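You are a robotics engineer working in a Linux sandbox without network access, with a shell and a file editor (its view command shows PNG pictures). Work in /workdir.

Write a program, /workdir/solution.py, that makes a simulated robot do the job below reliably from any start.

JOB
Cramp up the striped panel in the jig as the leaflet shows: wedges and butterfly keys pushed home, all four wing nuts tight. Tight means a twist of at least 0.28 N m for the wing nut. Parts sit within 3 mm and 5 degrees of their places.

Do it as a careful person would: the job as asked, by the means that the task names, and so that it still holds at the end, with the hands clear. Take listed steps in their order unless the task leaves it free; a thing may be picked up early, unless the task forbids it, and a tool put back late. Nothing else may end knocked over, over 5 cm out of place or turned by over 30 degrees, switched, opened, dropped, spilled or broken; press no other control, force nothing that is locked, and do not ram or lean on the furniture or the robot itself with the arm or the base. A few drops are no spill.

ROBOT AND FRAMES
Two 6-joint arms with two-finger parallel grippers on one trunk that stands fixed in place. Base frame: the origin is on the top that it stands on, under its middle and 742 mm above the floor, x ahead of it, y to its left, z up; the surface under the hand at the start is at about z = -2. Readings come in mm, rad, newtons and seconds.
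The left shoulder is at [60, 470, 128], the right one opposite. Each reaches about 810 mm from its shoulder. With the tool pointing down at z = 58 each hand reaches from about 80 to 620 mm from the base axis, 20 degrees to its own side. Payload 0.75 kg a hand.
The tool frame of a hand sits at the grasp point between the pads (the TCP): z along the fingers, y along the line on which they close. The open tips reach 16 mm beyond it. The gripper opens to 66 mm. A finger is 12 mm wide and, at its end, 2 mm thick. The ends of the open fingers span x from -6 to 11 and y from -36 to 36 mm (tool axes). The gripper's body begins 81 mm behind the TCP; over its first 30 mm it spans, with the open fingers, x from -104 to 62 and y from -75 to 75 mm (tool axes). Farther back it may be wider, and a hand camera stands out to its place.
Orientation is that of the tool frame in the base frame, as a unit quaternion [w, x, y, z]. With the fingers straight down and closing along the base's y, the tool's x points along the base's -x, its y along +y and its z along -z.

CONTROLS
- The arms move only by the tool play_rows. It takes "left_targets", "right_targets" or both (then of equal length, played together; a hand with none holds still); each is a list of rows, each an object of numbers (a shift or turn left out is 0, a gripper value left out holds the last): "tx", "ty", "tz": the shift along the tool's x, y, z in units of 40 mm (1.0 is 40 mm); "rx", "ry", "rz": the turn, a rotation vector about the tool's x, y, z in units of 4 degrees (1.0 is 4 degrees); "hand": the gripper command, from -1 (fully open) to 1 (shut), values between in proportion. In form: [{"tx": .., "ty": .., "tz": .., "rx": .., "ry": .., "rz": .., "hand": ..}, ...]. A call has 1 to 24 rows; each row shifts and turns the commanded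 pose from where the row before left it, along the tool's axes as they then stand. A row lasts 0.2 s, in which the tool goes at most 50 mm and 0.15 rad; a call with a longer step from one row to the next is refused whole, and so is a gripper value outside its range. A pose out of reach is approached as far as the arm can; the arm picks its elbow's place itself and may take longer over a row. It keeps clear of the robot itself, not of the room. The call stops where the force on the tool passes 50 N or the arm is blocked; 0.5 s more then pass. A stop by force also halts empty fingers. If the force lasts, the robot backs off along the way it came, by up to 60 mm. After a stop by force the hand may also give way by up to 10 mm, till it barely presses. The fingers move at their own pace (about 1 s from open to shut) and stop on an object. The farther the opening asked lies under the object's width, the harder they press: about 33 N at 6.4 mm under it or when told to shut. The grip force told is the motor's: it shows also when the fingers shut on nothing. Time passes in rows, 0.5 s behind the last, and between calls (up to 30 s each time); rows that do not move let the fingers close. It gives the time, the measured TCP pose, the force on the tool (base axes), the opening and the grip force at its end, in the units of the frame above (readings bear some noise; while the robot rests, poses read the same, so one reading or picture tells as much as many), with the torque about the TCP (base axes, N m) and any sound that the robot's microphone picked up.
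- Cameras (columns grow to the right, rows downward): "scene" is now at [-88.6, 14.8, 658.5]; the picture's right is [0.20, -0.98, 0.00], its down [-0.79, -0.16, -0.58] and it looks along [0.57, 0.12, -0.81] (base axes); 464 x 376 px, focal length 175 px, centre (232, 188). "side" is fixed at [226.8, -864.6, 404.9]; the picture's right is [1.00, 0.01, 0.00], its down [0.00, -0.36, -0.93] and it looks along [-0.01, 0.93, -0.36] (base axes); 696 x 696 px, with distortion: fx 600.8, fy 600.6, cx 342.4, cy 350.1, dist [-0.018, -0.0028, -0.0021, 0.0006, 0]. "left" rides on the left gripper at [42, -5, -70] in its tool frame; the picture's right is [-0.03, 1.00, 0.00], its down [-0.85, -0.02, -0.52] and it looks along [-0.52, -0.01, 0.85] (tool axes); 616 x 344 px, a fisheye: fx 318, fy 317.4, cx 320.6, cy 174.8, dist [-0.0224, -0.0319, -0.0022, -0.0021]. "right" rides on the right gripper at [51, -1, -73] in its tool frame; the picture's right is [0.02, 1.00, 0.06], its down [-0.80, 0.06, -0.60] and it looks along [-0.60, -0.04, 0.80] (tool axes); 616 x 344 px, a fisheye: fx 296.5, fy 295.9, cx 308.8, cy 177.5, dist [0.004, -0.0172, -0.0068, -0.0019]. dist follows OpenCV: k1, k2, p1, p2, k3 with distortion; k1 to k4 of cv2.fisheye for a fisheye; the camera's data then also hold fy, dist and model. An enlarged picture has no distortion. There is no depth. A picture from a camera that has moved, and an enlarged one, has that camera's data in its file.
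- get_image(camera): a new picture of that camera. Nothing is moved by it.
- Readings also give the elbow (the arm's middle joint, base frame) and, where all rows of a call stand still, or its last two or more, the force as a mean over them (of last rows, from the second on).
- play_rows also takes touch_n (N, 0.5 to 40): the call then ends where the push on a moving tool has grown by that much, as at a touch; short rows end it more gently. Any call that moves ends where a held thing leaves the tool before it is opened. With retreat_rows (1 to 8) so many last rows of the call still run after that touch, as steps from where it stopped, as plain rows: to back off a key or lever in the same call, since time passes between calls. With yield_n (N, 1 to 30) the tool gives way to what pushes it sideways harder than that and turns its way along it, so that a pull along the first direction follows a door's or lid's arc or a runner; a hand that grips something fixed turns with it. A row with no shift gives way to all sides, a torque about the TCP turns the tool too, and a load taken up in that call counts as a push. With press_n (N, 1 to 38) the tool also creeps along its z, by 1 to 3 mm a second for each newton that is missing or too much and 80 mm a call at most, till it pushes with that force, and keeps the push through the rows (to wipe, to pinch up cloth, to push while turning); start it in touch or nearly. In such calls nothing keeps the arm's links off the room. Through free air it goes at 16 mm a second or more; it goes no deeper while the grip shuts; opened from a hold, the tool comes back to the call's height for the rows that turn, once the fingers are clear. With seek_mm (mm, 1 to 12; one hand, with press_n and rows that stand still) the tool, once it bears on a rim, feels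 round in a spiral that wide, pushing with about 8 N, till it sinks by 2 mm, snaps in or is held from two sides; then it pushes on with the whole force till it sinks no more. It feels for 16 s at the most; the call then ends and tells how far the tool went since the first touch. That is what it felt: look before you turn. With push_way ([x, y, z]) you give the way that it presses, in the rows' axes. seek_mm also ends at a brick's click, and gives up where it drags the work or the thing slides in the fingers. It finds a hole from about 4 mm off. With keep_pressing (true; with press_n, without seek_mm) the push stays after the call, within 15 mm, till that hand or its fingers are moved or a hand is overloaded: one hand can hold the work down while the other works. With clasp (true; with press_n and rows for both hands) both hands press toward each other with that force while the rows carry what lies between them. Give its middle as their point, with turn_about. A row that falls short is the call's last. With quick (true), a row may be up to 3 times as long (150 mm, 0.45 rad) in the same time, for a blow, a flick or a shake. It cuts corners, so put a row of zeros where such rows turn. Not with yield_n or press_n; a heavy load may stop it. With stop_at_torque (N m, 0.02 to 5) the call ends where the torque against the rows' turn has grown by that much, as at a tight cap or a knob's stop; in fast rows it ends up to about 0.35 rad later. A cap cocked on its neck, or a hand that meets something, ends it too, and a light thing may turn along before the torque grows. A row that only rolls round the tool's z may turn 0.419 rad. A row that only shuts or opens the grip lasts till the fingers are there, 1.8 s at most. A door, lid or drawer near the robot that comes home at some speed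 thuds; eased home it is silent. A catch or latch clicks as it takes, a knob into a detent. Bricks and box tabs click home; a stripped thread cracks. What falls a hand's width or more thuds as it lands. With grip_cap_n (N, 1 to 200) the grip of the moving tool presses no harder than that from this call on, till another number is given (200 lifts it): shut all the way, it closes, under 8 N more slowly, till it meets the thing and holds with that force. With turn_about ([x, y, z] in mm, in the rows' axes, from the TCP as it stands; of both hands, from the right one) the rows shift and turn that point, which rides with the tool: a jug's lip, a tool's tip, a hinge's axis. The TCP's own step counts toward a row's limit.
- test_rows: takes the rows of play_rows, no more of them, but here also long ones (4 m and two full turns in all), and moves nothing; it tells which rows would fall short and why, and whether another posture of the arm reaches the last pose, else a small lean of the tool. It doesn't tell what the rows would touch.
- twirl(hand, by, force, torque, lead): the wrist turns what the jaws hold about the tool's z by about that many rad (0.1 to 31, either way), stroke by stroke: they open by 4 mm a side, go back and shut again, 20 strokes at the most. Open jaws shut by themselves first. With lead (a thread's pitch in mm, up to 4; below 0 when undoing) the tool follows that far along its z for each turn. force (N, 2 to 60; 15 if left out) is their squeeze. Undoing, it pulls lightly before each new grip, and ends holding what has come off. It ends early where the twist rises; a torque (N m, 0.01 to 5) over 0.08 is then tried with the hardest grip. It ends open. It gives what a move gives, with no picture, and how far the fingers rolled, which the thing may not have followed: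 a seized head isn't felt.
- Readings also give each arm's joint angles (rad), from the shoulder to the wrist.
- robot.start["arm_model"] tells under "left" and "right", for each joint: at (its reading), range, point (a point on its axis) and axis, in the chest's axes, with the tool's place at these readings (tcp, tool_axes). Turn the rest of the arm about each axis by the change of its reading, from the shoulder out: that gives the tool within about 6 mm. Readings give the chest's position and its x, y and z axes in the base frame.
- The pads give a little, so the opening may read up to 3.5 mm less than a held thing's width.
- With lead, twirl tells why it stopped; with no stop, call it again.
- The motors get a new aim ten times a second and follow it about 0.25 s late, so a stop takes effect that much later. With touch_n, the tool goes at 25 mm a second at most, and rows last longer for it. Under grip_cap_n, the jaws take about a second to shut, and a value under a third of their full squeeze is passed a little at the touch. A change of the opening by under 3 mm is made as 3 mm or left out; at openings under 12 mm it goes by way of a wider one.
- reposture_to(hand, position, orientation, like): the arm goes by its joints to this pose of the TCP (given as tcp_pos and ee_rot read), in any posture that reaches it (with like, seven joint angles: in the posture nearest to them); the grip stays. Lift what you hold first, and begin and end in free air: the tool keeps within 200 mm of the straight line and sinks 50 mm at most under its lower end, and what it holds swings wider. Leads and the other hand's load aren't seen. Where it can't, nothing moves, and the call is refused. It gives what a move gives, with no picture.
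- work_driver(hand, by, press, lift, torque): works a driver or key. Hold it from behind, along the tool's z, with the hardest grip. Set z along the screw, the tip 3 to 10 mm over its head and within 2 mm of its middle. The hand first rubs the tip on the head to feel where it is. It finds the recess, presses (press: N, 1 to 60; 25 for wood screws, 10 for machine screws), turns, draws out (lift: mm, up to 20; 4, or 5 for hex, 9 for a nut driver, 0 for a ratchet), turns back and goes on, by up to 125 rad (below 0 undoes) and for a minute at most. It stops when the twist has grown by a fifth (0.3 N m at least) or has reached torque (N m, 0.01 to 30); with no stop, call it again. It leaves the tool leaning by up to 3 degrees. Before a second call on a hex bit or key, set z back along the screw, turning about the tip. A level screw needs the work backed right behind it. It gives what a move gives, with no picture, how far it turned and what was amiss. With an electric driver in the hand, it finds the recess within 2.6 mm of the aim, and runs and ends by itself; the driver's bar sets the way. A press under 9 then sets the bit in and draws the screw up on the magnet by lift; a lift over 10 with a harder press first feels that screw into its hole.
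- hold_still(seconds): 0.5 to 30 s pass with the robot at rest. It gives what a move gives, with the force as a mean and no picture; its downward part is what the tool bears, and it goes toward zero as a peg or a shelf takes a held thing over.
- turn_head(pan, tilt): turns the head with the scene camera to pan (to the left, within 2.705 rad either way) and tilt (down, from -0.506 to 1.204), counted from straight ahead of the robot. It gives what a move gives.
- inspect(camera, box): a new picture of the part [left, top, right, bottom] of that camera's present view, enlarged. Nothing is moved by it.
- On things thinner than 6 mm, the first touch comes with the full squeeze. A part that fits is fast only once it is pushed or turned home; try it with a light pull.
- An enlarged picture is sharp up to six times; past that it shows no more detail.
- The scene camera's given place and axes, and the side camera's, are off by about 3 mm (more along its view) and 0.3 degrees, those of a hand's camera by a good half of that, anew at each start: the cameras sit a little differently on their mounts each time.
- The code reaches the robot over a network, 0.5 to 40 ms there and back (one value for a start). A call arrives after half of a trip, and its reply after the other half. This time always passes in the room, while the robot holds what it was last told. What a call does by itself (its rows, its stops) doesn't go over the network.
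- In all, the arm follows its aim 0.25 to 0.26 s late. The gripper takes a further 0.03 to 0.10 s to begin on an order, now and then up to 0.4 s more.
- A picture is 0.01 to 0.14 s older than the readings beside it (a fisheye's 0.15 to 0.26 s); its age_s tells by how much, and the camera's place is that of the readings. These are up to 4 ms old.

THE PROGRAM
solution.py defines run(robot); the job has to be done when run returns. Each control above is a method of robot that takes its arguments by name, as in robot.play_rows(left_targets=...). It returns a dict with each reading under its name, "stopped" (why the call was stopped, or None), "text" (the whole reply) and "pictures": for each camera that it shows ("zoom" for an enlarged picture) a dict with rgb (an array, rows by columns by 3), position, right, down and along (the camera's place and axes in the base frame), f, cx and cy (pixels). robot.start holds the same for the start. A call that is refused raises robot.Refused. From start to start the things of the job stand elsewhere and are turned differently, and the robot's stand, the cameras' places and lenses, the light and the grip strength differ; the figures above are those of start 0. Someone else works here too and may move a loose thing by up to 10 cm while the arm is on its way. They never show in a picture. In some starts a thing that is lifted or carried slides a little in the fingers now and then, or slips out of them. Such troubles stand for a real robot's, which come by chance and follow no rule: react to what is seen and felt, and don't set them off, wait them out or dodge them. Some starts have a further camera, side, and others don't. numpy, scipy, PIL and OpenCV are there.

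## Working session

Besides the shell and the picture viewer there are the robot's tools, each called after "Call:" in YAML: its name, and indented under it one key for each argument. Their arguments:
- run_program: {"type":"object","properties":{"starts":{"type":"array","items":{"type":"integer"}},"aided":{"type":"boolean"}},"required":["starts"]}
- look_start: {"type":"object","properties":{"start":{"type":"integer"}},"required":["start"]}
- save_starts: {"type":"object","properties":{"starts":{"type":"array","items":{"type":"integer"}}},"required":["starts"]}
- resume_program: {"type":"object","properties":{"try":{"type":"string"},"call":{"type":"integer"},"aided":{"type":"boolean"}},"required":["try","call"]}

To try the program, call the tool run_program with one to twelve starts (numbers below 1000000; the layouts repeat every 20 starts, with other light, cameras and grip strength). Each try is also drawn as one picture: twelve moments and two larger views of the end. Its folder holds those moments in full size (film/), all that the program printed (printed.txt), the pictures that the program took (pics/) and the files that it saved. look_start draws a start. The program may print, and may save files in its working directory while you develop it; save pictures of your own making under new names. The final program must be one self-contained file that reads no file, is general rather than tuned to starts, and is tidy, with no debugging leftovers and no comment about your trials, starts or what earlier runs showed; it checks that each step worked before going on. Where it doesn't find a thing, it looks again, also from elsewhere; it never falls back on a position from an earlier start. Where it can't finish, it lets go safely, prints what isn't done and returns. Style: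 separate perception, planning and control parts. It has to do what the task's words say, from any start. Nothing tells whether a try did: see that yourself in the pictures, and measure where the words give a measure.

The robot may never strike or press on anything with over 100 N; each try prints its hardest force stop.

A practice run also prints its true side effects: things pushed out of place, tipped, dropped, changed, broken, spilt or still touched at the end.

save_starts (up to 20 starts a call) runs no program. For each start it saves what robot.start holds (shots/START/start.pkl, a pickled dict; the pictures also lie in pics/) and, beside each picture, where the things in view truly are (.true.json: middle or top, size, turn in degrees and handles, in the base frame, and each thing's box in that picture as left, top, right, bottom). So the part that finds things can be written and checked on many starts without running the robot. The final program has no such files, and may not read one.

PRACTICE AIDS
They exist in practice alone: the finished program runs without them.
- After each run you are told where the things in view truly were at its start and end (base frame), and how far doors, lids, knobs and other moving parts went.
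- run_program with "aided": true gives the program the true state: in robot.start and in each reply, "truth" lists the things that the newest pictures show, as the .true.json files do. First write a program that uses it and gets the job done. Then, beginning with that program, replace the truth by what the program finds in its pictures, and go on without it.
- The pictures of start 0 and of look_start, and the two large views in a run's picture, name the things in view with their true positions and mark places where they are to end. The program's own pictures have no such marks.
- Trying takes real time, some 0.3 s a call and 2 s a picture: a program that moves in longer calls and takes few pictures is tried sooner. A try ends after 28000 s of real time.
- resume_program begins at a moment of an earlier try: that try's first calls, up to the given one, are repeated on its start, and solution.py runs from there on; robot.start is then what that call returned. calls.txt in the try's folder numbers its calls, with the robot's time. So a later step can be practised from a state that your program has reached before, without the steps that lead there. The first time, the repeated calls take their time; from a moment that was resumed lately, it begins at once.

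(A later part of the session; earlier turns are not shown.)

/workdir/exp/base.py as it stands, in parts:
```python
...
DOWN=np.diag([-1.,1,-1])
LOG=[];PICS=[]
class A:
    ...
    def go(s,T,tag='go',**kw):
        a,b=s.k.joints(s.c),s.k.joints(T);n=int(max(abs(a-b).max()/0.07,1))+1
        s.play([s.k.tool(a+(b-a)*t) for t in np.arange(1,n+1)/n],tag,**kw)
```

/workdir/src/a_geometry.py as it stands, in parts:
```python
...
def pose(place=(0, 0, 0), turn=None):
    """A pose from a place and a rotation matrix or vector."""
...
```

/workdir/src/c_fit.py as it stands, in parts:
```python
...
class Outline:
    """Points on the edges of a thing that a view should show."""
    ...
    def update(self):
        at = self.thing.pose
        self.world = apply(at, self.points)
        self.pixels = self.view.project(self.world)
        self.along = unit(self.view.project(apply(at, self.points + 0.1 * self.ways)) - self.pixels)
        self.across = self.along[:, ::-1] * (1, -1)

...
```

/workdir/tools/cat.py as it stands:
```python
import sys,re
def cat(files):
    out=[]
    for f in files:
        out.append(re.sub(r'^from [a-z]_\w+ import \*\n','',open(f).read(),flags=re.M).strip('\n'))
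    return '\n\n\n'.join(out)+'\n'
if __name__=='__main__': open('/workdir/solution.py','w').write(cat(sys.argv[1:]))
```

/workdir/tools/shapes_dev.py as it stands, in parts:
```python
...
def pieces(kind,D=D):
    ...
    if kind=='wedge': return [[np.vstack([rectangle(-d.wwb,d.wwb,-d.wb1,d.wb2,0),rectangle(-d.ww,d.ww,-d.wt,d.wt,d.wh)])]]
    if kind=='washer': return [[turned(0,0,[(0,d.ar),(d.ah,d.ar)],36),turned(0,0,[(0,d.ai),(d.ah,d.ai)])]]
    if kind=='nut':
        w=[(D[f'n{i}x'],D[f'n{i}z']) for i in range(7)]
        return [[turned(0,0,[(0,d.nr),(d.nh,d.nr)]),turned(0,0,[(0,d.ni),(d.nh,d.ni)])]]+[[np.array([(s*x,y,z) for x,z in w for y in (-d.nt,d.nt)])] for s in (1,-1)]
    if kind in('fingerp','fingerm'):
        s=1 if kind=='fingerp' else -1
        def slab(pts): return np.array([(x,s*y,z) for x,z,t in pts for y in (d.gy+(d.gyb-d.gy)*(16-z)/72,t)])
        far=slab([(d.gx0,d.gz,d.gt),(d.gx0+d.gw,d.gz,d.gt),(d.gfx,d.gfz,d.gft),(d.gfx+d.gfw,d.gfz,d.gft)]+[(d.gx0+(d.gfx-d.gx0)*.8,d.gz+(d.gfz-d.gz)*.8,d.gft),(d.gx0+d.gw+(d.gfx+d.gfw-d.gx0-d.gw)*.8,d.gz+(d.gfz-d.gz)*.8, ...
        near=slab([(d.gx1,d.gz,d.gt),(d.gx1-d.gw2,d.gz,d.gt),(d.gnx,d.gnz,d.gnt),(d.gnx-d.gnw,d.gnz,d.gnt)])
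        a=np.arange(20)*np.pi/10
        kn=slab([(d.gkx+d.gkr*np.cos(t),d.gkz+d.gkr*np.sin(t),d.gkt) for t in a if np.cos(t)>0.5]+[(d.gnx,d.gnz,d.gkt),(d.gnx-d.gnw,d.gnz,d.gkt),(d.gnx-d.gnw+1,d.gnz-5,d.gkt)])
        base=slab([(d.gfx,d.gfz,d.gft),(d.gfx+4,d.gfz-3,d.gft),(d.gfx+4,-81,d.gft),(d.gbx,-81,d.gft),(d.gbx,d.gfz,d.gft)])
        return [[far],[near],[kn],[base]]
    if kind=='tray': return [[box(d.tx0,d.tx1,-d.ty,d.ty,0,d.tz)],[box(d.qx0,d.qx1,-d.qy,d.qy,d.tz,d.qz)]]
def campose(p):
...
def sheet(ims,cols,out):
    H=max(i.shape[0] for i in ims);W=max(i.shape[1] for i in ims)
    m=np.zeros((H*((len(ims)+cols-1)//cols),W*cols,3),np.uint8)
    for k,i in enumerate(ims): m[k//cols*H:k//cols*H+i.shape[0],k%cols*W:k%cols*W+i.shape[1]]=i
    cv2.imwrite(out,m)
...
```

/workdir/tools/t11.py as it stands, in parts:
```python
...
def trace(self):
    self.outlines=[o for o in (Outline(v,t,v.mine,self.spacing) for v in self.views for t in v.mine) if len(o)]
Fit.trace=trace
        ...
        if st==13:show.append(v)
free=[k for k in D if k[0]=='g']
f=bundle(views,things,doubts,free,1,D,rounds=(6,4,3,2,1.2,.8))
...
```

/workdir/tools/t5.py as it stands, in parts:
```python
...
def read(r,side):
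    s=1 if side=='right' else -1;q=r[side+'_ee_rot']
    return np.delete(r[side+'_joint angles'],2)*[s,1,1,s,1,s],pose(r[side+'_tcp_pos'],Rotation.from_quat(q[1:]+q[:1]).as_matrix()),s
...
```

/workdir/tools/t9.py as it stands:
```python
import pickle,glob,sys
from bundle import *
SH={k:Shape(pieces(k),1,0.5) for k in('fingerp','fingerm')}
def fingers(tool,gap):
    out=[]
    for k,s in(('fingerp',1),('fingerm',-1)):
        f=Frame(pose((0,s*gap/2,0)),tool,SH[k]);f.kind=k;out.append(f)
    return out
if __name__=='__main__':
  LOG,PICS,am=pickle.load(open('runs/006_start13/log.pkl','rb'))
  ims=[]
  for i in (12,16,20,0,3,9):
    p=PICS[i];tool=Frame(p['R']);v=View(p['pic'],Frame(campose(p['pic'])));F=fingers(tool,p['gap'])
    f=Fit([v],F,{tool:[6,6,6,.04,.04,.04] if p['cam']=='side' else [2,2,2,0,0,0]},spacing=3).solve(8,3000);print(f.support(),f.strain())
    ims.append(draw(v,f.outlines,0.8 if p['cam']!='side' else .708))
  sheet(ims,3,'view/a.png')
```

View /workdir/view/a.png

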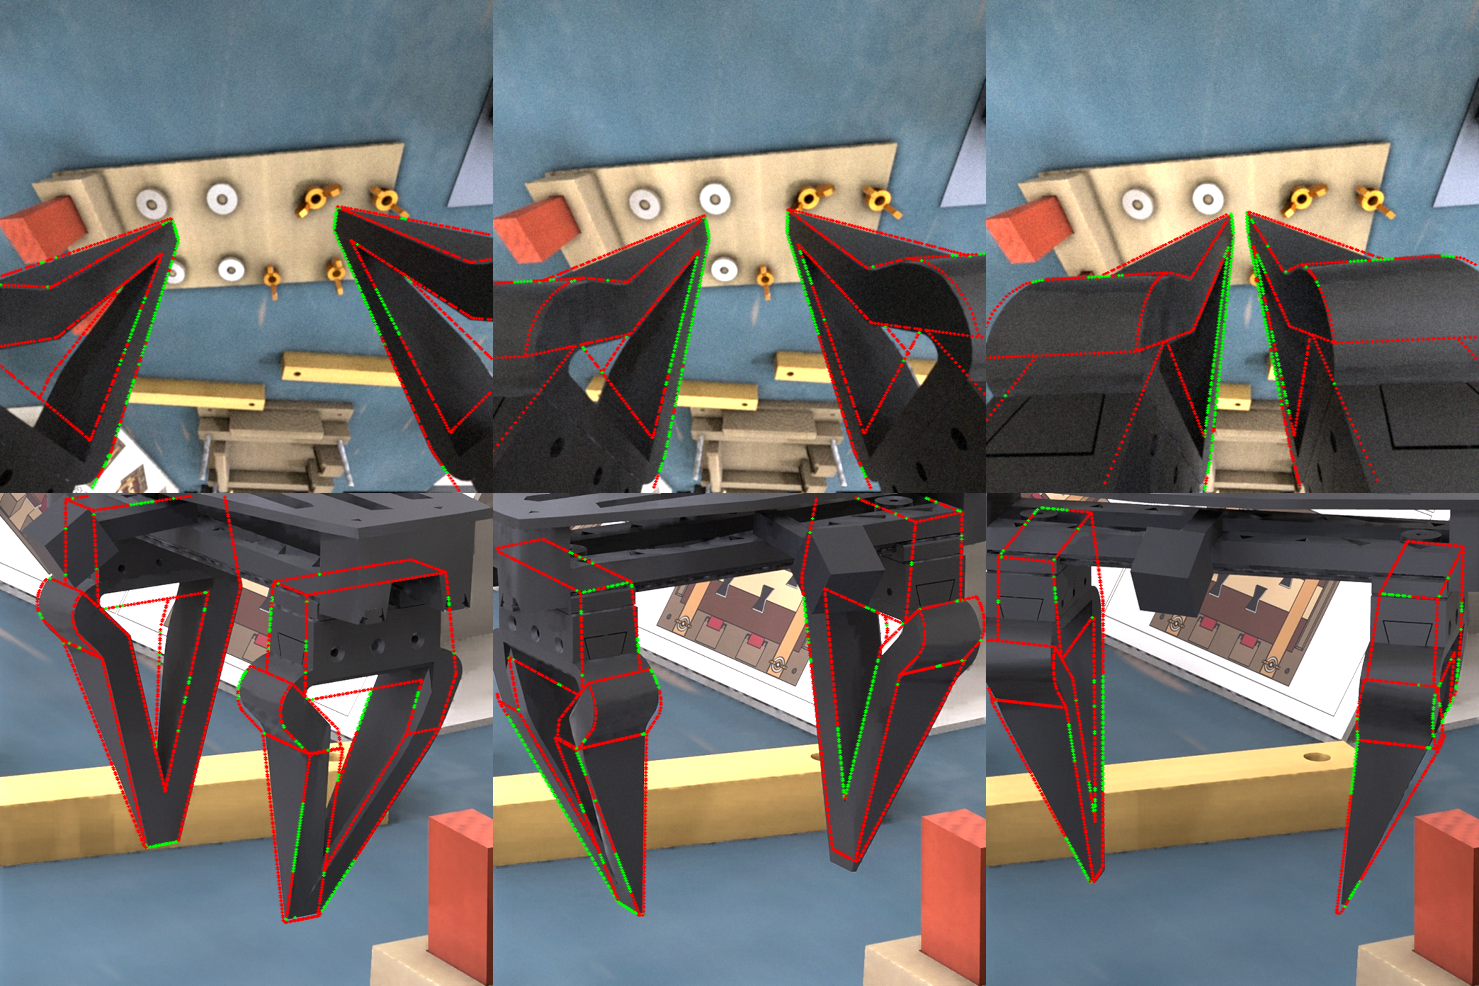

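```bash
cd /workdir && python - <<'E'
s=open('tools/shapes_dev.py').read()
a=s.index("        far=slab");b=s.index("    if kind=='tray':")
s=s[:a]+"""        blade=slab([(d.gx0,d.gz,d.gt),(d.gx1,d.gz,d.gt),(d.gfx,-40,d.gnt),(d.gnx,-40,d.gnt)])
        a=np.arange(20)*np.pi/10
        kn=slab([(d.gkx+d.gkr*np.cos(t),d.gkz+d.gkr*np.sin(t),d.gnt) for t in a if np.cos(t)>0.7]+[(d.gnx,-40,d.gnt),(d.gfx,-40,d.gnt),(d.gfx+(d.gfx-d.gx0)*13/(40+d.gz),-53,d.gnt),(-20,-81,d.gnt),(20,-81,d.gnt)])
        return [[blade],[kn]]
"""+s[b:]
s+="D.update(gy=0,gx0=-1.2,gx1=9,gz=14.3,gt=1.5,gfx=-20.5,gnx=19.5,gnt=24,gkx=20,gkz=-52.6,gkr=8.3,gyb=7.1)\n"
open('tools/shapes_dev.py','w').write(s)
s=open('tools/t11.py').read()
s=s.replace("free=[k for k in D if k[0]=='g']","free='gy gx0 gx1 gz gt gfx gnx gnt gkx gkz gkr gyb'.split()").replace("Outline(v,t,v.mine,self.spacing)","Outline(v,t,v.mine,self.spacing,lambda p:(p[:,2]>-39)|((p[:,0]>21)&(p[:,2]>-55)))")
open('tools/t11.py','w').write(s)
E
python tools/t11.py
```

```text
reach 6 support (0.28702418402835855, 6228)
reach 4 support (0.14535150394472046, 6449)
reach 3 support (0.3901967317905656, 6617)
reach 2 support (0.41134101111254007, 7163)
reach 1.2 support (0.22799641466832682, 6565)
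reach 0.8 support (0.5700892030493397, 6553)
gy=-0.20(0.03), gx0=-0.96(0.71), gx1=9.08(0.71), gz=14.90(0.09), gt=1.45(0.04), gfx=-21.31(0.71), gnx=19.85(0.70), gnt=26.13(0.05), gkx=20.17(0.71), gkz=-51.71(0.10), gkr=8.07(0.24), gyb=7.37(0.03)
{'gy': -0.2, 'gx0': -0.96, 'gx1': 9.08, 'gz': 14.9, 'gt': 1.45, 'gfx': -21.31, 'gnx': 19.85, 'gnt': 26.13, 'gkx': 20.17, 'gkz': -51.71, 'gkr': 8.07, 'gyb': 7.37}
[  0.92   0.11  -1.35   0.78  48.66   0.26 -73.1 ] [1.62 0.74 1.84 0.04 3.56 4.97 2.01] [ -2.79  -1.49  -4.49   0.68  41.79  -8.94 -75.96] [  5.04   1.72   3.58   0.83  55.07   9.12 -69.12]
```

View /workdir/view/a.png

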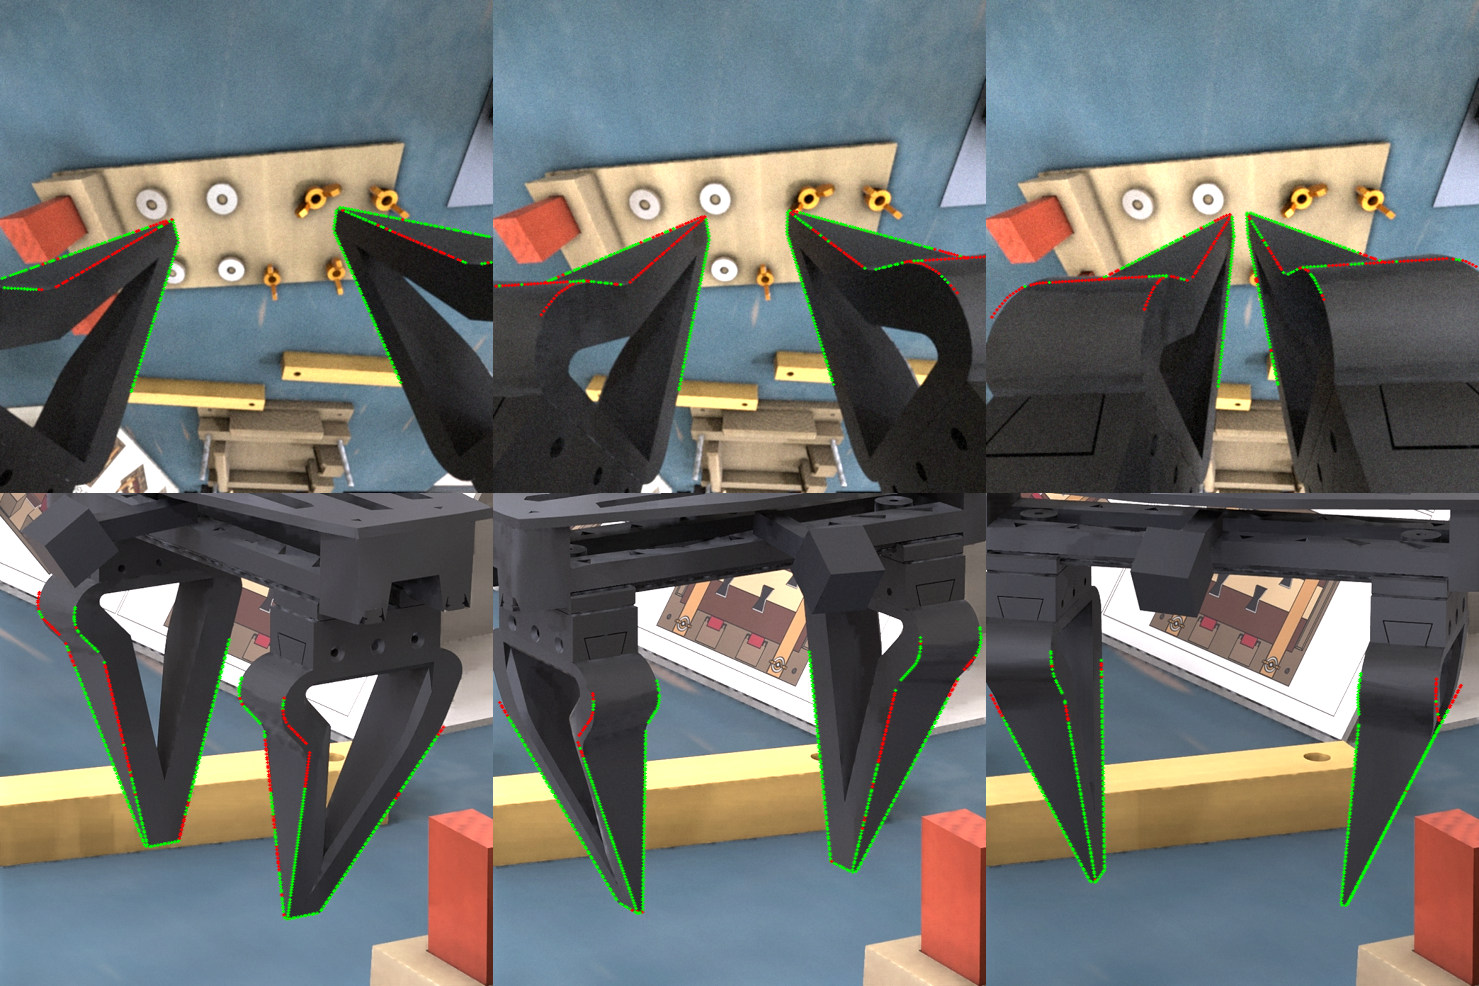

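```bash
cd /workdir && echo "D.update(gy=-0.2,gx0=-0.5,gx1=9.5,gz=14.2,gt=1.45,gfx=-20.6,gnx=20.2,gnt=25.8,gkx=20.6,gkz=-52.4,gkr=8.1,gyb=7.3)" >> tools/shapes_dev.py && cat > exp/e3.py <<'E'
def run(robot):
    R=A(robot,'right');L=A(robot,'left')
    def shot(cam,box,tag):
        p=robot.inspect(camera=cam,box=[int(round(b)) for b in box])['pictures']['zoom'];PICS.append(dict(tag=tag,cam=cam,pic=p,box=box,R=R.T,L=L.T,gap=R.r['right_finger_gap'],lgap=L.r['left_finger_gap']))
    R.go(pose([290,-520,290],DOWN));L.go(pose([290,520,290],DOWN))
    robot.turn_head(pan=0,tilt=1.0)
    PICS.append(dict(tag='whole',pic=robot.get_image(camera='scene')['pictures']['scene']))
    for j in range(3):
        for i in range(4):
            shot('scene',[116*i,30+94*j,116*i+116,30+94*j+94],'tile')
    pickle.dump((LOG,PICS,robot.start['arm_model']),open('log.pkl','wb'))
E
python tools/cat.py src/a_geometry.py src/b_kinematics.py exp/base.py exp/e3.py
```

```text
(no output)
```

Call:
run_program:
  starts: [0,1,2,3,4,5,6,7,8,9]

```text
start 0: the program ran to its end; ended at 10 s after 16 calls; force stops 0; side effects: none; picture: runs/008_start0/film.png
truly, at the start (base frame, mm): dark stave middle [321.0, 483.0, 8.0], turned 99.0 degrees; light stave middle [201.0, 456.0, 8.0], turned 96.0 degrees; dark stave middle [475.0, 392.0, 8.0], turned -91.0 degrees; butterfly key middle [514.0, 215.0, 10.0], turned -75.0 degrees; butterfly key middle [604.0, 380.0, 10.0], turned -90.0 degrees; butterfly key middle [552.0, 336.0, 10.0], turned -131.0 degrees; butterfly key middle [553.0, 459.0, 10.0], turned -80.0 degrees; clamping bar middle [352.0, -114.0, 10.0], turned -9.0 degrees; clamping bar middle [304.0, -187.0, 10.0], turned -15.0 degrees; red wedge middle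 [356.0, -305.0, 44.0], turned 80.0 degrees; red wedge middle [344.0, -371.0, 44.0], turned 80.0 degrees; thick washer middle [242.0, -284.0, 19.0], turned -121.0 degrees; thick washer middle [230.0, -351.0, 19.0], turned 81.0 degrees; thick washer middle [298.0, -295.0, 19.0], turned -87.0 degrees; thick washer middle [287.0, -361.0, 19.0], turned 96.0 degrees; wing nut middle [132.0, -276.0, 19.0], turned -137.0 degrees
truly, at the end (base frame, mm): dark stave middle [321.0, 483.0, 8.0], turned 99.0 degrees; light stave middle [201.0, 456.0, 8.0], turned 96.0 degrees; dark stave middle [475.0, 392.0, 8.0], turned -91.0 degrees; butterfly key middle [514.0, 215.0, 10.0], turned -75.0 degrees; butterfly key middle [604.0, 380.0, 10.0], turned -90.0 degrees; butterfly key middle [552.0, 336.0, 10.0], turned -131.0 degrees; butterfly key middle [553.0, 459.0, 10.0], turned -80.0 degrees; clamping bar middle [352.0, -114.0, 10.0], turned -9.0 degrees; clamping bar middle [304.0, -187.0, 10.0], turned -15.0 degrees; red wedge middle [356.0, -305.0, 44.0], turned 80.0 degrees; red wedge middle [344.0, -371.0, 44.0], turned 80.0 degrees; thick washer middle [242.0, -284.0, 19.0], turned -121.0 degrees; thick washer middle [230.0, -351.0, 19.0], turned 81.0 degrees; thick washer middle [298.0, -295.0, 19.0], turned -87.0 degrees; thick washer middle [287.0, -361.0, 19.0], turned 96.0 degrees; wing nut middle [132.0, -276.0, 19.0], turned -137.0 degrees

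start 1: the program ran to its end; ended at 4 s after 16 calls; force stops 0; side effects: none; picture: runs/008_start1/film.png
truly, at the start (base frame, mm): dark stave middle [122.0, 174.0, 0.0], turned -90.0 degrees; light stave middle [411.0, 310.0, 0.0], turned -91.0 degrees; dark stave middle [274.0, 276.0, 0.0], turned -68.0 degrees; butterfly key middle [476.0, 26.0, 2.0], turned -87.0 degrees; butterfly key middle [453.0, 123.0, 2.0], turned -104.0 degrees; butterfly key middle [551.0, 273.0, 2.0], turned -116.0 degrees; butterfly key middle [494.0, 281.0, 2.0], turned -90.0 degrees; clamping bar middle [355.0, -298.0, 2.0], turned -7.0 degrees; clamping bar middle [365.0, -397.0, 2.0], turned -8.0 degrees; red wedge middle [448.0, -522.0, 35.0], turned 75.0 degrees; red wedge middle [431.0, -584.0, 35.0], turned 75.0 degrees; thick washer middle [341.0, -494.0, 10.0], turned 62.0 degrees; thick washer middle [325.0, -556.0, 10.0], turned 72.0 degrees; thick washer middle [393.0, -508.0, 10.0], turned 66.0 degrees; thick washer middle [378.0, -570.0, 10.0], turned 74.0 degrees; wing nut middle [225.0, -470.0, 10.0], turned 138.0 degrees
truly, at the end (base frame, mm): dark stave middle [122.0, 174.0, 0.0], turned -90.0 degrees; light stave middle [411.0, 310.0, 0.0], turned -91.0 degrees; dark stave middle [274.0, 276.0, 0.0], turned -68.0 degrees; butterfly key middle [476.0, 26.0, 2.0], turned -87.0 degrees; butterfly key middle [453.0, 123.0, 2.0], turned -104.0 degrees; butterfly key middle [551.0, 273.0, 2.0], turned -116.0 degrees; butterfly key middle [494.0, 281.0, 2.0], turned -90.0 degrees; clamping bar middle [355.0, -298.0, 2.0], turned -7.0 degrees; clamping bar middle [365.0, -397.0, 2.0], turned -8.0 degrees; red wedge middle [448.0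, -522.0, 35.0], turned 75.0 degrees; red wedge middle [431.0, -584.0, 35.0], turned 75.0 degrees; thick washer middle [341.0, -494.0, 10.0], turned 62.0 degrees; thick washer middle [325.0, -556.0, 10.0], turned 72.0 degrees; thick washer middle [393.0, -508.0, 10.0], turned 66.0 degrees; thick washer middle [378.0, -570.0, 10.0], turned 74.0 degrees; wing nut middle [225.0, -470.0, 10.0], turned 138.0 degrees

start 2: the program ran to its end; ended at 5 s after 16 calls; force stops 0; side effects: none; picture: runs/008_start2/film.png
truly, at the start (base frame, mm): dark stave middle [105.0, 232.0, 9.0], turned -108.0 degrees; light stave middle [253.0, 256.0, 9.0], turned -74.0 degrees; dark stave middle [374.0, 245.0, 9.0], turned -79.0 degrees; butterfly key middle [508.0, 166.0, 11.0], turned -70.0 degrees; butterfly key middle [497.0, 249.0, 11.0], turned -102.0 degrees; butterfly key middle [453.0, 189.0, 11.0], turned -69.0 degrees; butterfly key middle [493.0, 316.0, 11.0], turned -65.0 degrees; clamping bar middle [230.0, -296.0, 11.0], turned 5.0 degrees; clamping bar middle [361.0, -376.0, 11.0], turned 4.0 degrees; red wedge middle [557.0, -446.0, 47.0], turned 94.0 degrees; red wedge middle [562.0, -516.0, 47.0], turned 94.0 degrees; thick washer middle [437.0, -455.0, 21.0], turned -81.0 degrees; thick washer middle [443.0, -525.0, 21.0], turned -93.0 degrees; thick washer middle [497.0, -451.0, 21.0], turned -71.0 degrees; thick washer middle [501.0, -520.0, 21.0], turned -89.0 degrees; wing nut middle [307.0, -473.0, 20.0], turned 31.0 degrees
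truly, at the end (base frame, mm): dark stave middle [105.0, 232.0, 9.0], turned -108.0 degrees; light stave middle [253.0, 256.0, 9.0], turned -74.0 degrees; dark stave middle [374.0, 245.0, 9.0], turned -79.0 degrees; butterfly key middle [508.0, 166.0, 11.0], turned -70.0 degrees; butterfly key middle [497.0, 249.0, 11.0], turned -102.0 degrees; butterfly key middle [453.0, 189.0, 11.0], turned -69.0 degrees; butterfly key middle [493.0, 316.0, 11.0], turned -65.0 degrees; clamping bar middle [230.0, -296.0, 11.0], turned 5.0 degrees; clamping bar middle [361.0, -376.0, 11.0], turned 4.0 degrees; red wedge middle [557.0, -446.0, 47.0], turned 94.0 degrees; red wedge middle [562.0, -516.0, 47.0], turned 94.0 degrees; thick washer middle [437.0, -455.0, 21.0], turned -81.0 degrees; thick washer middle [443.0, -525.0, 21.0], turned -93.0 degrees; thick washer middle [497.0, -451.0, 21.0], turned -71.0 degrees; thick washer middle [501.0, -520.0, 21.0], turned -89.0 degrees; wing nut middle [307.0, -473.0, 20.0], turned 31.0 degrees

start 3: the program ran to its end; ended at 6 s after 16 calls; force stops 0; side effects: none; picture: runs/008_start3/film.png
truly, at the start (base frame, mm): dark stave middle [154.0, 161.0, 10.0], turned -93.0 degrees; light stave middle [289.0, 321.0, 10.0], turned -76.0 degrees; dark stave middle [446.0, 258.0, 10.0], turned -102.0 degrees; butterfly key middle [486.0, 56.0, 12.0], turned -50.0 degrees; butterfly key middle [494.0, 130.0, 12.0], turned -80.0 degrees; butterfly key middle [593.0, 264.0, 12.0], turned -69.0 degrees; butterfly key middle [567.0, 174.0, 12.0], turned -88.0 degrees; clamping bar middle [412.0, -287.0, 12.0], turned 0.0 degrees; clamping bar middle [325.0, -370.0, 12.0], turned 7.0 degrees; red wedge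 middle [458.0, -481.0, 46.0], turned 84.0 degrees; red wedge middle [451.0, -548.0, 46.0], turned 84.0 degrees; thick washer middle [343.0, -469.0, 21.0], turned 77.0 degrees; thick washer middle [336.0, -536.0, 21.0], turned 75.0 degrees; thick washer middle [400.0, -476.0, 21.0], turned -89.0 degrees; thick washer middle [393.0, -542.0, 21.0], turned -77.0 degrees; wing nut middle [223.0, -478.0, 20.0], turned -49.0 degrees
truly, at the end (base frame, mm): dark stave middle [154.0, 161.0, 10.0], turned -93.0 degrees; light stave middle [289.0, 321.0, 10.0], turned -76.0 degrees; dark stave middle [446.0, 258.0, 10.0], turned -102.0 degrees; butterfly key middle [486.0, 56.0, 12.0], turned -50.0 degrees; butterfly key middle [494.0, 130.0, 12.0], turned -80.0 degrees; butterfly key middle [593.0, 264.0, 12.0], turned -69.0 degrees; butterfly key middle [567.0, 174.0, 12.0], turned -88.0 degrees; clamping bar middle [412.0, -287.0, 12.0], turned 0.0 degrees; clamping bar middle [325.0, -370.0, 12.0], turned 7.0 degrees; red wedge middle [458.0, -481.0, 46.0], turned 84.0 degrees; red wedge middle [451.0, -548.0, 46.0], turned 84.0 degrees; thick washer middle [343.0, -469.0, 21.0], turned 77.0 degrees; thick washer middle [336.0, -536.0, 21.0], turned 75.0 degrees; thick washer middle [400.0, -476.0, 21.0], turned -89.0 degrees; thick washer middle [393.0, -542.0, 21.0], turned -77.0 degrees; wing nut middle [223.0, -478.0, 20.0], turned -49.0 degrees

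start 4: the program ran to its end; ended at 6 s after 16 calls; force stops 0; side effects: none; picture: runs/008_start4/film.png
truly, at the start (base frame, mm): dark stave middle [285.0, 308.0, 10.0], turned -98.0 degrees; light stave middle [155.0, 224.0, 10.0], turned -95.0 degrees; dark stave middle [382.0, 265.0, 10.0], turned -86.0 degrees; butterfly key middle [529.0, 148.0, 12.0], turned -50.0 degrees; butterfly key middle [552.0, 224.0, 12.0], turned -115.0 degrees; butterfly key middle [582.0, 271.0, 12.0], turned -61.0 degrees; butterfly key middle [478.0, 238.0, 12.0], turned -73.0 degrees; clamping bar middle [348.0, -294.0, 12.0], turned 3.0 degrees; clamping bar middle [348.0, -374.0, 12.0], turned 6.0 degrees; red wedge middle [490.0, -447.0, 48.0], turned 107.0 degrees; red wedge middle [510.0, -514.0, 48.0], turned 107.0 degrees; thick washer middle [374.0, -482.0, 21.0], turned -91.0 degrees; thick washer middle [393.0, -548.0, 21.0], turned -54.0 degrees; thick washer middle [431.0, -465.0, 21.0], turned 82.0 degrees; thick washer middle [451.0, -532.0, 21.0], turned 87.0 degrees; wing nut middle [260.0, -531.0, 21.0], turned 99.0 degrees
truly, at the end (base frame, mm): dark stave middle [285.0, 308.0, 10.0], turned -98.0 degrees; light stave middle [155.0, 224.0, 10.0], turned -95.0 degrees; dark stave middle [382.0, 265.0, 10.0], turned -86.0 degrees; butterfly key middle [529.0, 148.0, 12.0], turned -50.0 degrees; butterfly key middle [552.0, 224.0, 12.0], turned -115.0 degrees; butterfly key middle [582.0, 271.0, 12.0], turned -61.0 degrees; butterfly key middle [478.0, 238.0, 12.0], turned -73.0 degrees; clamping bar middle [348.0, -294.0, 12.0], turned 3.0 degrees; clamping bar middle [348.0, -374.0, 12.0], turned 6.0 degrees; red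 wedge middle [490.0, -447.0, 48.0], turned 107.0 degrees; red wedge middle [510.0, -514.0, 48.0], turned 107.0 degrees; thick washer middle [374.0, -482.0, 21.0], turned -91.0 degrees; thick washer middle [393.0, -548.0, 21.0], turned -54.0 degrees; thick washer middle [431.0, -465.0, 21.0], turned 82.0 degrees; thick washer middle [451.0, -532.0, 21.0], turned 87.0 degrees; wing nut middle [260.0, -531.0, 21.0], turned 99.0 degrees

start 5: the program ran to its end; ended at 9 s after 16 calls; force stops 0; side effects: none; picture: runs/008_start5/film.png
truly, at the start (base frame, mm): dark stave middle [101.0, 262.0, 1.0], turned -118.0 degrees; light stave middle [371.0, 322.0, 1.0], turned -102.0 degrees; dark stave middle [253.0, 292.0, 1.0], turned -94.0 degrees; butterfly key middle [545.0, 178.0, 3.0], turned -57.0 degrees; butterfly key middle [447.0, 227.0, 3.0], turned -89.0 degrees; butterfly key middle [505.0, 354.0, 3.0], turned -96.0 degrees; butterfly key middle [523.0, 411.0, 3.0], turned -58.0 degrees; clamping bar middle [443.0, -230.0, 3.0], turned 7.0 degrees; clamping bar middle [408.0, -311.0, 3.0], turned 9.0 degrees; red wedge middle [529.0, -394.0, 37.0], turned 98.0 degrees; red wedge middle [539.0, -459.0, 37.0], turned 98.0 degrees; thick washer middle [417.0, -410.0, 12.0], turned -90.0 degrees; thick washer middle [426.0, -476.0, 12.0], turned 86.0 degrees; thick washer middle [472.0, -402.0, 12.0], turned -77.0 degrees; thick washer middle [482.0, -468.0, 12.0], turned 112.0 degrees; wing nut middle [294.0, -431.0, 12.0], turned 10.0 degrees
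truly, at the end (base frame, mm): dark stave middle [101.0, 262.0, 1.0], turned -118.0 degrees; light stave middle [371.0, 322.0, 1.0], turned -102.0 degrees; dark stave middle [253.0, 292.0, 1.0], turned -94.0 degrees; butterfly key middle [545.0, 178.0, 3.0], turned -57.0 degrees; butterfly key middle [447.0, 227.0, 3.0], turned -89.0 degrees; butterfly key middle [505.0, 354.0, 3.0], turned -96.0 degrees; butterfly key middle [523.0, 411.0, 3.0], turned -58.0 degrees; clamping bar middle [443.0, -230.0, 3.0], turned 7.0 degrees; clamping bar middle [408.0, -311.0, 3.0], turned 9.0 degrees; red wedge middle [529.0, -394.0, 37.0], turned 98.0 degrees; red wedge middle [539.0, -459.0, 37.0], turned 98.0 degrees; thick washer middle [417.0, -410.0, 12.0], turned -90.0 degrees; thick washer middle [426.0, -476.0, 12.0], turned 86.0 degrees; thick washer middle [472.0, -402.0, 12.0], turned -77.0 degrees; thick washer middle [482.0, -468.0, 12.0], turned 112.0 degrees; wing nut middle [294.0, -431.0, 12.0], turned 10.0 degrees

start 6: the program ran to its end; ended at 5 s after 16 calls; force stops 0; side effects: none; picture: runs/008_start6/film.png
truly, at the start (base frame, mm): dark stave middle [257.0, 272.0, 6.0], turned -123.0 degrees; light stave middle [137.0, 262.0, 6.0], turned -103.0 degrees; dark stave middle [392.0, 283.0, 6.0], turned -112.0 degrees; butterfly key middle [542.0, 144.0, 8.0], turned -57.0 degrees; butterfly key middle [556.0, 218.0, 8.0], turned -115.0 degrees; butterfly key middle [559.0, 265.0, 8.0], turned -83.0 degrees; butterfly key middle [515.0, 323.0, 8.0], turned -68.0 degrees; clamping bar middle [276.0, -269.0, 8.0], turned -8.0 degrees; clamping bar middle [373.0, -352.0, 8.0], turned -9.0 degrees; red wedge middle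 [455.0, -429.0, 41.0], turned -83.0 degrees; red wedge middle [462.0, -494.0, 41.0], turned 96.0 degrees; thick washer middle [345.0, -441.0, 17.0], turned 80.0 degrees; thick washer middle [352.0, -506.0, 17.0], turned 104.0 degrees; thick washer middle [399.0, -436.0, 17.0], turned -89.0 degrees; thick washer middle [407.0, -500.0, 17.0], turned -89.0 degrees; wing nut middle [223.0, -454.0, 17.0], turned -56.0 degrees
truly, at the end (base frame, mm): dark stave middle [257.0, 272.0, 6.0], turned -123.0 degrees; light stave middle [137.0, 262.0, 6.0], turned -103.0 degrees; dark stave middle [392.0, 283.0, 6.0], turned -112.0 degrees; butterfly key middle [542.0, 144.0, 8.0], turned -57.0 degrees; butterfly key middle [556.0, 218.0, 8.0], turned -115.0 degrees; butterfly key middle [559.0, 265.0, 8.0], turned -83.0 degrees; butterfly key middle [515.0, 323.0, 8.0], turned -68.0 degrees; clamping bar middle [276.0, -269.0, 8.0], turned -8.0 degrees; clamping bar middle [373.0, -352.0, 8.0], turned -9.0 degrees; red wedge middle [455.0, -429.0, 41.0], turned -83.0 degrees; red wedge middle [462.0, -494.0, 41.0], turned 96.0 degrees; thick washer middle [345.0, -441.0, 17.0], turned 80.0 degrees; thick washer middle [352.0, -506.0, 17.0], turned 104.0 degrees; thick washer middle [399.0, -436.0, 17.0], turned -89.0 degrees; thick washer middle [407.0, -500.0, 17.0], turned -89.0 degrees; wing nut middle [223.0, -454.0, 17.0], turned -56.0 degrees

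start 7: the program ran to its end; ended at 5 s after 16 calls; force stops 0; side effects: none; picture: runs/008_start7/film.png
truly, at the start (base frame, mm): dark stave middle [275.0, 325.0, 9.0], turned 92.0 degrees; light stave middle [116.0, 205.0, 9.0], turned 86.0 degrees; dark stave middle [382.0, 275.0, 9.0], turned -87.0 degrees; butterfly key middle [472.0, 85.0, 11.0], turned -98.0 degrees; butterfly key middle [450.0, 206.0, 11.0], turned -78.0 degrees; butterfly key middle [529.0, 255.0, 11.0], turned -101.0 degrees; butterfly key middle [479.0, 381.0, 11.0], turned -74.0 degrees; clamping bar middle [229.0, -282.0, 11.0], turned -2.0 degrees; clamping bar middle [204.0, -338.0, 11.0], turned 3.0 degrees; red wedge middle [460.0, -465.0, 48.0], turned 84.0 degrees; red wedge middle [452.0, -536.0, 48.0], turned 84.0 degrees; thick washer middle [338.0, -452.0, 21.0], turned 92.0 degrees; thick washer middle [330.0, -523.0, 21.0], turned 98.0 degrees; thick washer middle [398.0, -460.0, 21.0], turned 91.0 degrees; thick washer middle [390.0, -530.0, 21.0], turned 65.0 degrees; wing nut middle [222.0, -430.0, 21.0], turned -94.0 degrees
truly, at the end (base frame, mm): dark stave middle [275.0, 325.0, 9.0], turned 92.0 degrees; light stave middle [116.0, 205.0, 9.0], turned 86.0 degrees; dark stave middle [382.0, 275.0, 9.0], turned -87.0 degrees; butterfly key middle [472.0, 85.0, 11.0], turned -98.0 degrees; butterfly key middle [450.0, 206.0, 11.0], turned -78.0 degrees; butterfly key middle [529.0, 255.0, 11.0], turned -101.0 degrees; butterfly key middle [479.0, 381.0, 11.0], turned -74.0 degrees; clamping bar middle [229.0, -282.0, 11.0], turned -2.0 degrees; clamping bar middle [204.0, -338.0, 11.0], turned 3.0 degrees; red wedge middle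 [460.0, -465.0, 48.0], turned 84.0 degrees; red wedge middle [452.0, -536.0, 48.0], turned 84.0 degrees; thick washer middle [338.0, -452.0, 21.0], turned 92.0 degrees; thick washer middle [330.0, -523.0, 21.0], turned 98.0 degrees; thick washer middle [398.0, -460.0, 21.0], turned 91.0 degrees; thick washer middle [390.0, -530.0, 21.0], turned 65.0 degrees; wing nut middle [222.0, -430.0, 21.0], turned -94.0 degrees

start 8: the program ran to its end; ended at 9 s after 16 calls; force stops 0; side effects: none; picture: runs/008_start8/film.png
truly, at the start (base frame, mm): dark stave middle [270.0, 439.0, 4.0], turned 89.0 degrees; light stave middle [192.0, 458.0, 4.0], turned 87.0 degrees; dark stave middle [376.0, 431.0, 4.0], turned -98.0 degrees; butterfly key middle [465.0, 270.0, 7.0], turned -116.0 degrees; butterfly key middle [463.0, 337.0, 7.0], turned -72.0 degrees; butterfly key middle [440.0, 377.0, 7.0], turned -74.0 degrees; butterfly key middle [454.0, 502.0, 7.0], turned -93.0 degrees; clamping bar middle [364.0, -120.0, 7.0], turned 2.0 degrees; clamping bar middle [240.0, -211.0, 7.0], turned 5.0 degrees; red wedge middle [519.0, -300.0, 44.0], turned 84.0 degrees; red wedge middle [511.0, -371.0, 44.0], turned 84.0 degrees; thick washer middle [395.0, -288.0, 16.0], turned 69.0 degrees; thick washer middle [389.0, -359.0, 16.0], turned 76.0 degrees; thick washer middle [457.0, -294.0, 16.0], turned 69.0 degrees; thick washer middle [449.0, -366.0, 16.0], turned 55.0 degrees; wing nut middle [287.0, -276.0, 16.0], turned -105.0 degrees
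truly, at the end (base frame, mm): dark stave middle [270.0, 439.0, 4.0], turned 89.0 degrees; light stave middle [192.0, 458.0, 4.0], turned 87.0 degrees; dark stave middle [376.0, 431.0, 4.0], turned -98.0 degrees; butterfly key middle [465.0, 270.0, 7.0], turned -116.0 degrees; butterfly key middle [463.0, 337.0, 7.0], turned -72.0 degrees; butterfly key middle [440.0, 377.0, 7.0], turned -74.0 degrees; butterfly key middle [454.0, 502.0, 7.0], turned -93.0 degrees; clamping bar middle [364.0, -120.0, 7.0], turned 2.0 degrees; clamping bar middle [240.0, -211.0, 7.0], turned 5.0 degrees; red wedge middle [519.0, -300.0, 44.0], turned 84.0 degrees; red wedge middle [511.0, -371.0, 44.0], turned 84.0 degrees; thick washer middle [395.0, -288.0, 16.0], turned 69.0 degrees; thick washer middle [389.0, -359.0, 16.0], turned 76.0 degrees; thick washer middle [457.0, -294.0, 16.0], turned 69.0 degrees; thick washer middle [449.0, -366.0, 16.0], turned 55.0 degrees; wing nut middle [287.0, -276.0, 16.0], turned -105.0 degrees

start 9: the program ran to its end; ended at 5 s after 16 calls; force stops 0; side effects: none; picture: runs/008_start9/film.png
truly, at the start (base frame, mm): dark stave middle [110.0, 216.0, 9.0], turned -100.0 degrees; light stave middle [373.0, 303.0, 9.0], turned -82.0 degrees; dark stave middle [260.0, 291.0, 9.0], turned -63.0 degrees; butterfly key middle [437.0, 120.0, 11.0], turned -100.0 degrees; butterfly key middle [452.0, 228.0, 11.0], turned -97.0 degrees; butterfly key middle [513.0, 226.0, 11.0], turned -107.0 degrees; butterfly key middle [513.0, 307.0, 11.0], turned -101.0 degrees; clamping bar middle [295.0, -251.0, 11.0], turned -6.0 degrees; clamping bar middle [279.0, -337.0, 11.0], turned 3.0 degrees; red wedge middle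 [472.0, -443.0, 46.0], turned 86.0 degrees; red wedge middle [467.0, -511.0, 46.0], turned 86.0 degrees; thick washer middle [354.0, -435.0, 20.0], turned -105.0 degrees; thick washer middle [350.0, -503.0, 20.0], turned -99.0 degrees; thick washer middle [413.0, -438.0, 20.0], turned 110.0 degrees; thick washer middle [408.0, -507.0, 20.0], turned 72.0 degrees; wing nut middle [225.0, -445.0, 20.0], turned 101.0 degrees
truly, at the end (base frame, mm): dark stave middle [110.0, 216.0, 9.0], turned -100.0 degrees; light stave middle [373.0, 303.0, 9.0], turned -82.0 degrees; dark stave middle [260.0, 291.0, 9.0], turned -63.0 degrees; butterfly key middle [437.0, 120.0, 11.0], turned -100.0 degrees; butterfly key middle [452.0, 228.0, 11.0], turned -97.0 degrees; butterfly key middle [513.0, 226.0, 11.0], turned -107.0 degrees; butterfly key middle [513.0, 307.0, 11.0], turned -101.0 degrees; clamping bar middle [295.0, -251.0, 11.0], turned -6.0 degrees; clamping bar middle [279.0, -337.0, 11.0], turned 3.0 degrees; red wedge middle [472.0, -443.0, 46.0], turned 86.0 degrees; red wedge middle [467.0, -511.0, 46.0], turned 86.0 degrees; thick washer middle [354.0, -435.0, 20.0], turned -105.0 degrees; thick washer middle [350.0, -503.0, 20.0], turned -99.0 degrees; thick washer middle [413.0, -438.0, 20.0], turned 110.0 degrees; thick washer middle [408.0, -507.0, 20.0], turned 72.0 degrees; wing nut middle [225.0, -445.0, 20.0], turned 101.0 degrees
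```

```bash
cd /workdir; cat > tools/t12.py <<'E'
import pickle
from shapes_dev import *
def pano(st):
    LOG,PICS,am=pickle.load(open(f'runs/008_start{st}/log.pkl','rb'))
    im=np.vstack([np.hstack([PICS[1+4*j+i]['pic']['rgb'] for i in range(4)]) for j in range(3)])
    p=dict(PICS[1]['pic']);p['rgb']=im;return p,PICS
if __name__=='__main__':
    p,P=pano(0)
    for q in P[:3]+P[6:7]:print({k:v for k,v in q['pic'].items() if k!='rgb'})
    sheet([cv2.resize(pano(i)[0]['rgb'][200:1000,:,::-1],None,fx=.4,fy=.4,interpolation=cv2.INTER_AREA) for i in range(10)],2,'view/a.png')
E
python tools/t12.py
```

```text
{'position': array([-90.2,  -0. , 654.8]), 'right': array([ 0., -1.,  0.]), 'down': array([-0.8408,  0.    , -0.5413]), 'along': array([ 0.5413,  0.    , -0.8408]), 'f': 174.9, 'cx': 232.0, 'cy': 188.0, 'age_s': 0.025}
{'position': array([-90.2,  -0. , 654.8]), 'right': array([ 0., -1.,  0.]), 'down': array([-0.8408,  0.    , -0.5413]), 'along': array([ 0.5413,  0.    , -0.8408]), 'f': 699.5, 'cx': 928.0, 'cy': 632.0, 'age_s': 0.045}
{'position': array([-90.2,  -0. , 654.8]), 'right': array([ 0., -1.,  0.]), 'down': array([-0.8408,  0.    , -0.5413]), 'along': array([ 0.5413,  0.    , -0.8408]), 'f': 699.5, 'cx': 464.0, 'cy': 632.0, 'age_s': 0.055}
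{'position': array([-90.2,  -0. , 654.8]), 'right': array([-1.e-04, -1.e+00,  0.e+00]), 'down': array([-8.408e-01,  1.000e-04, -5.413e-01]), 'along': array([ 0.5413,  0.    , -0.8408]), 'f': 699.5, 'cx': 464.0, 'cy': 256.0, 'age_s': 0.035}
```

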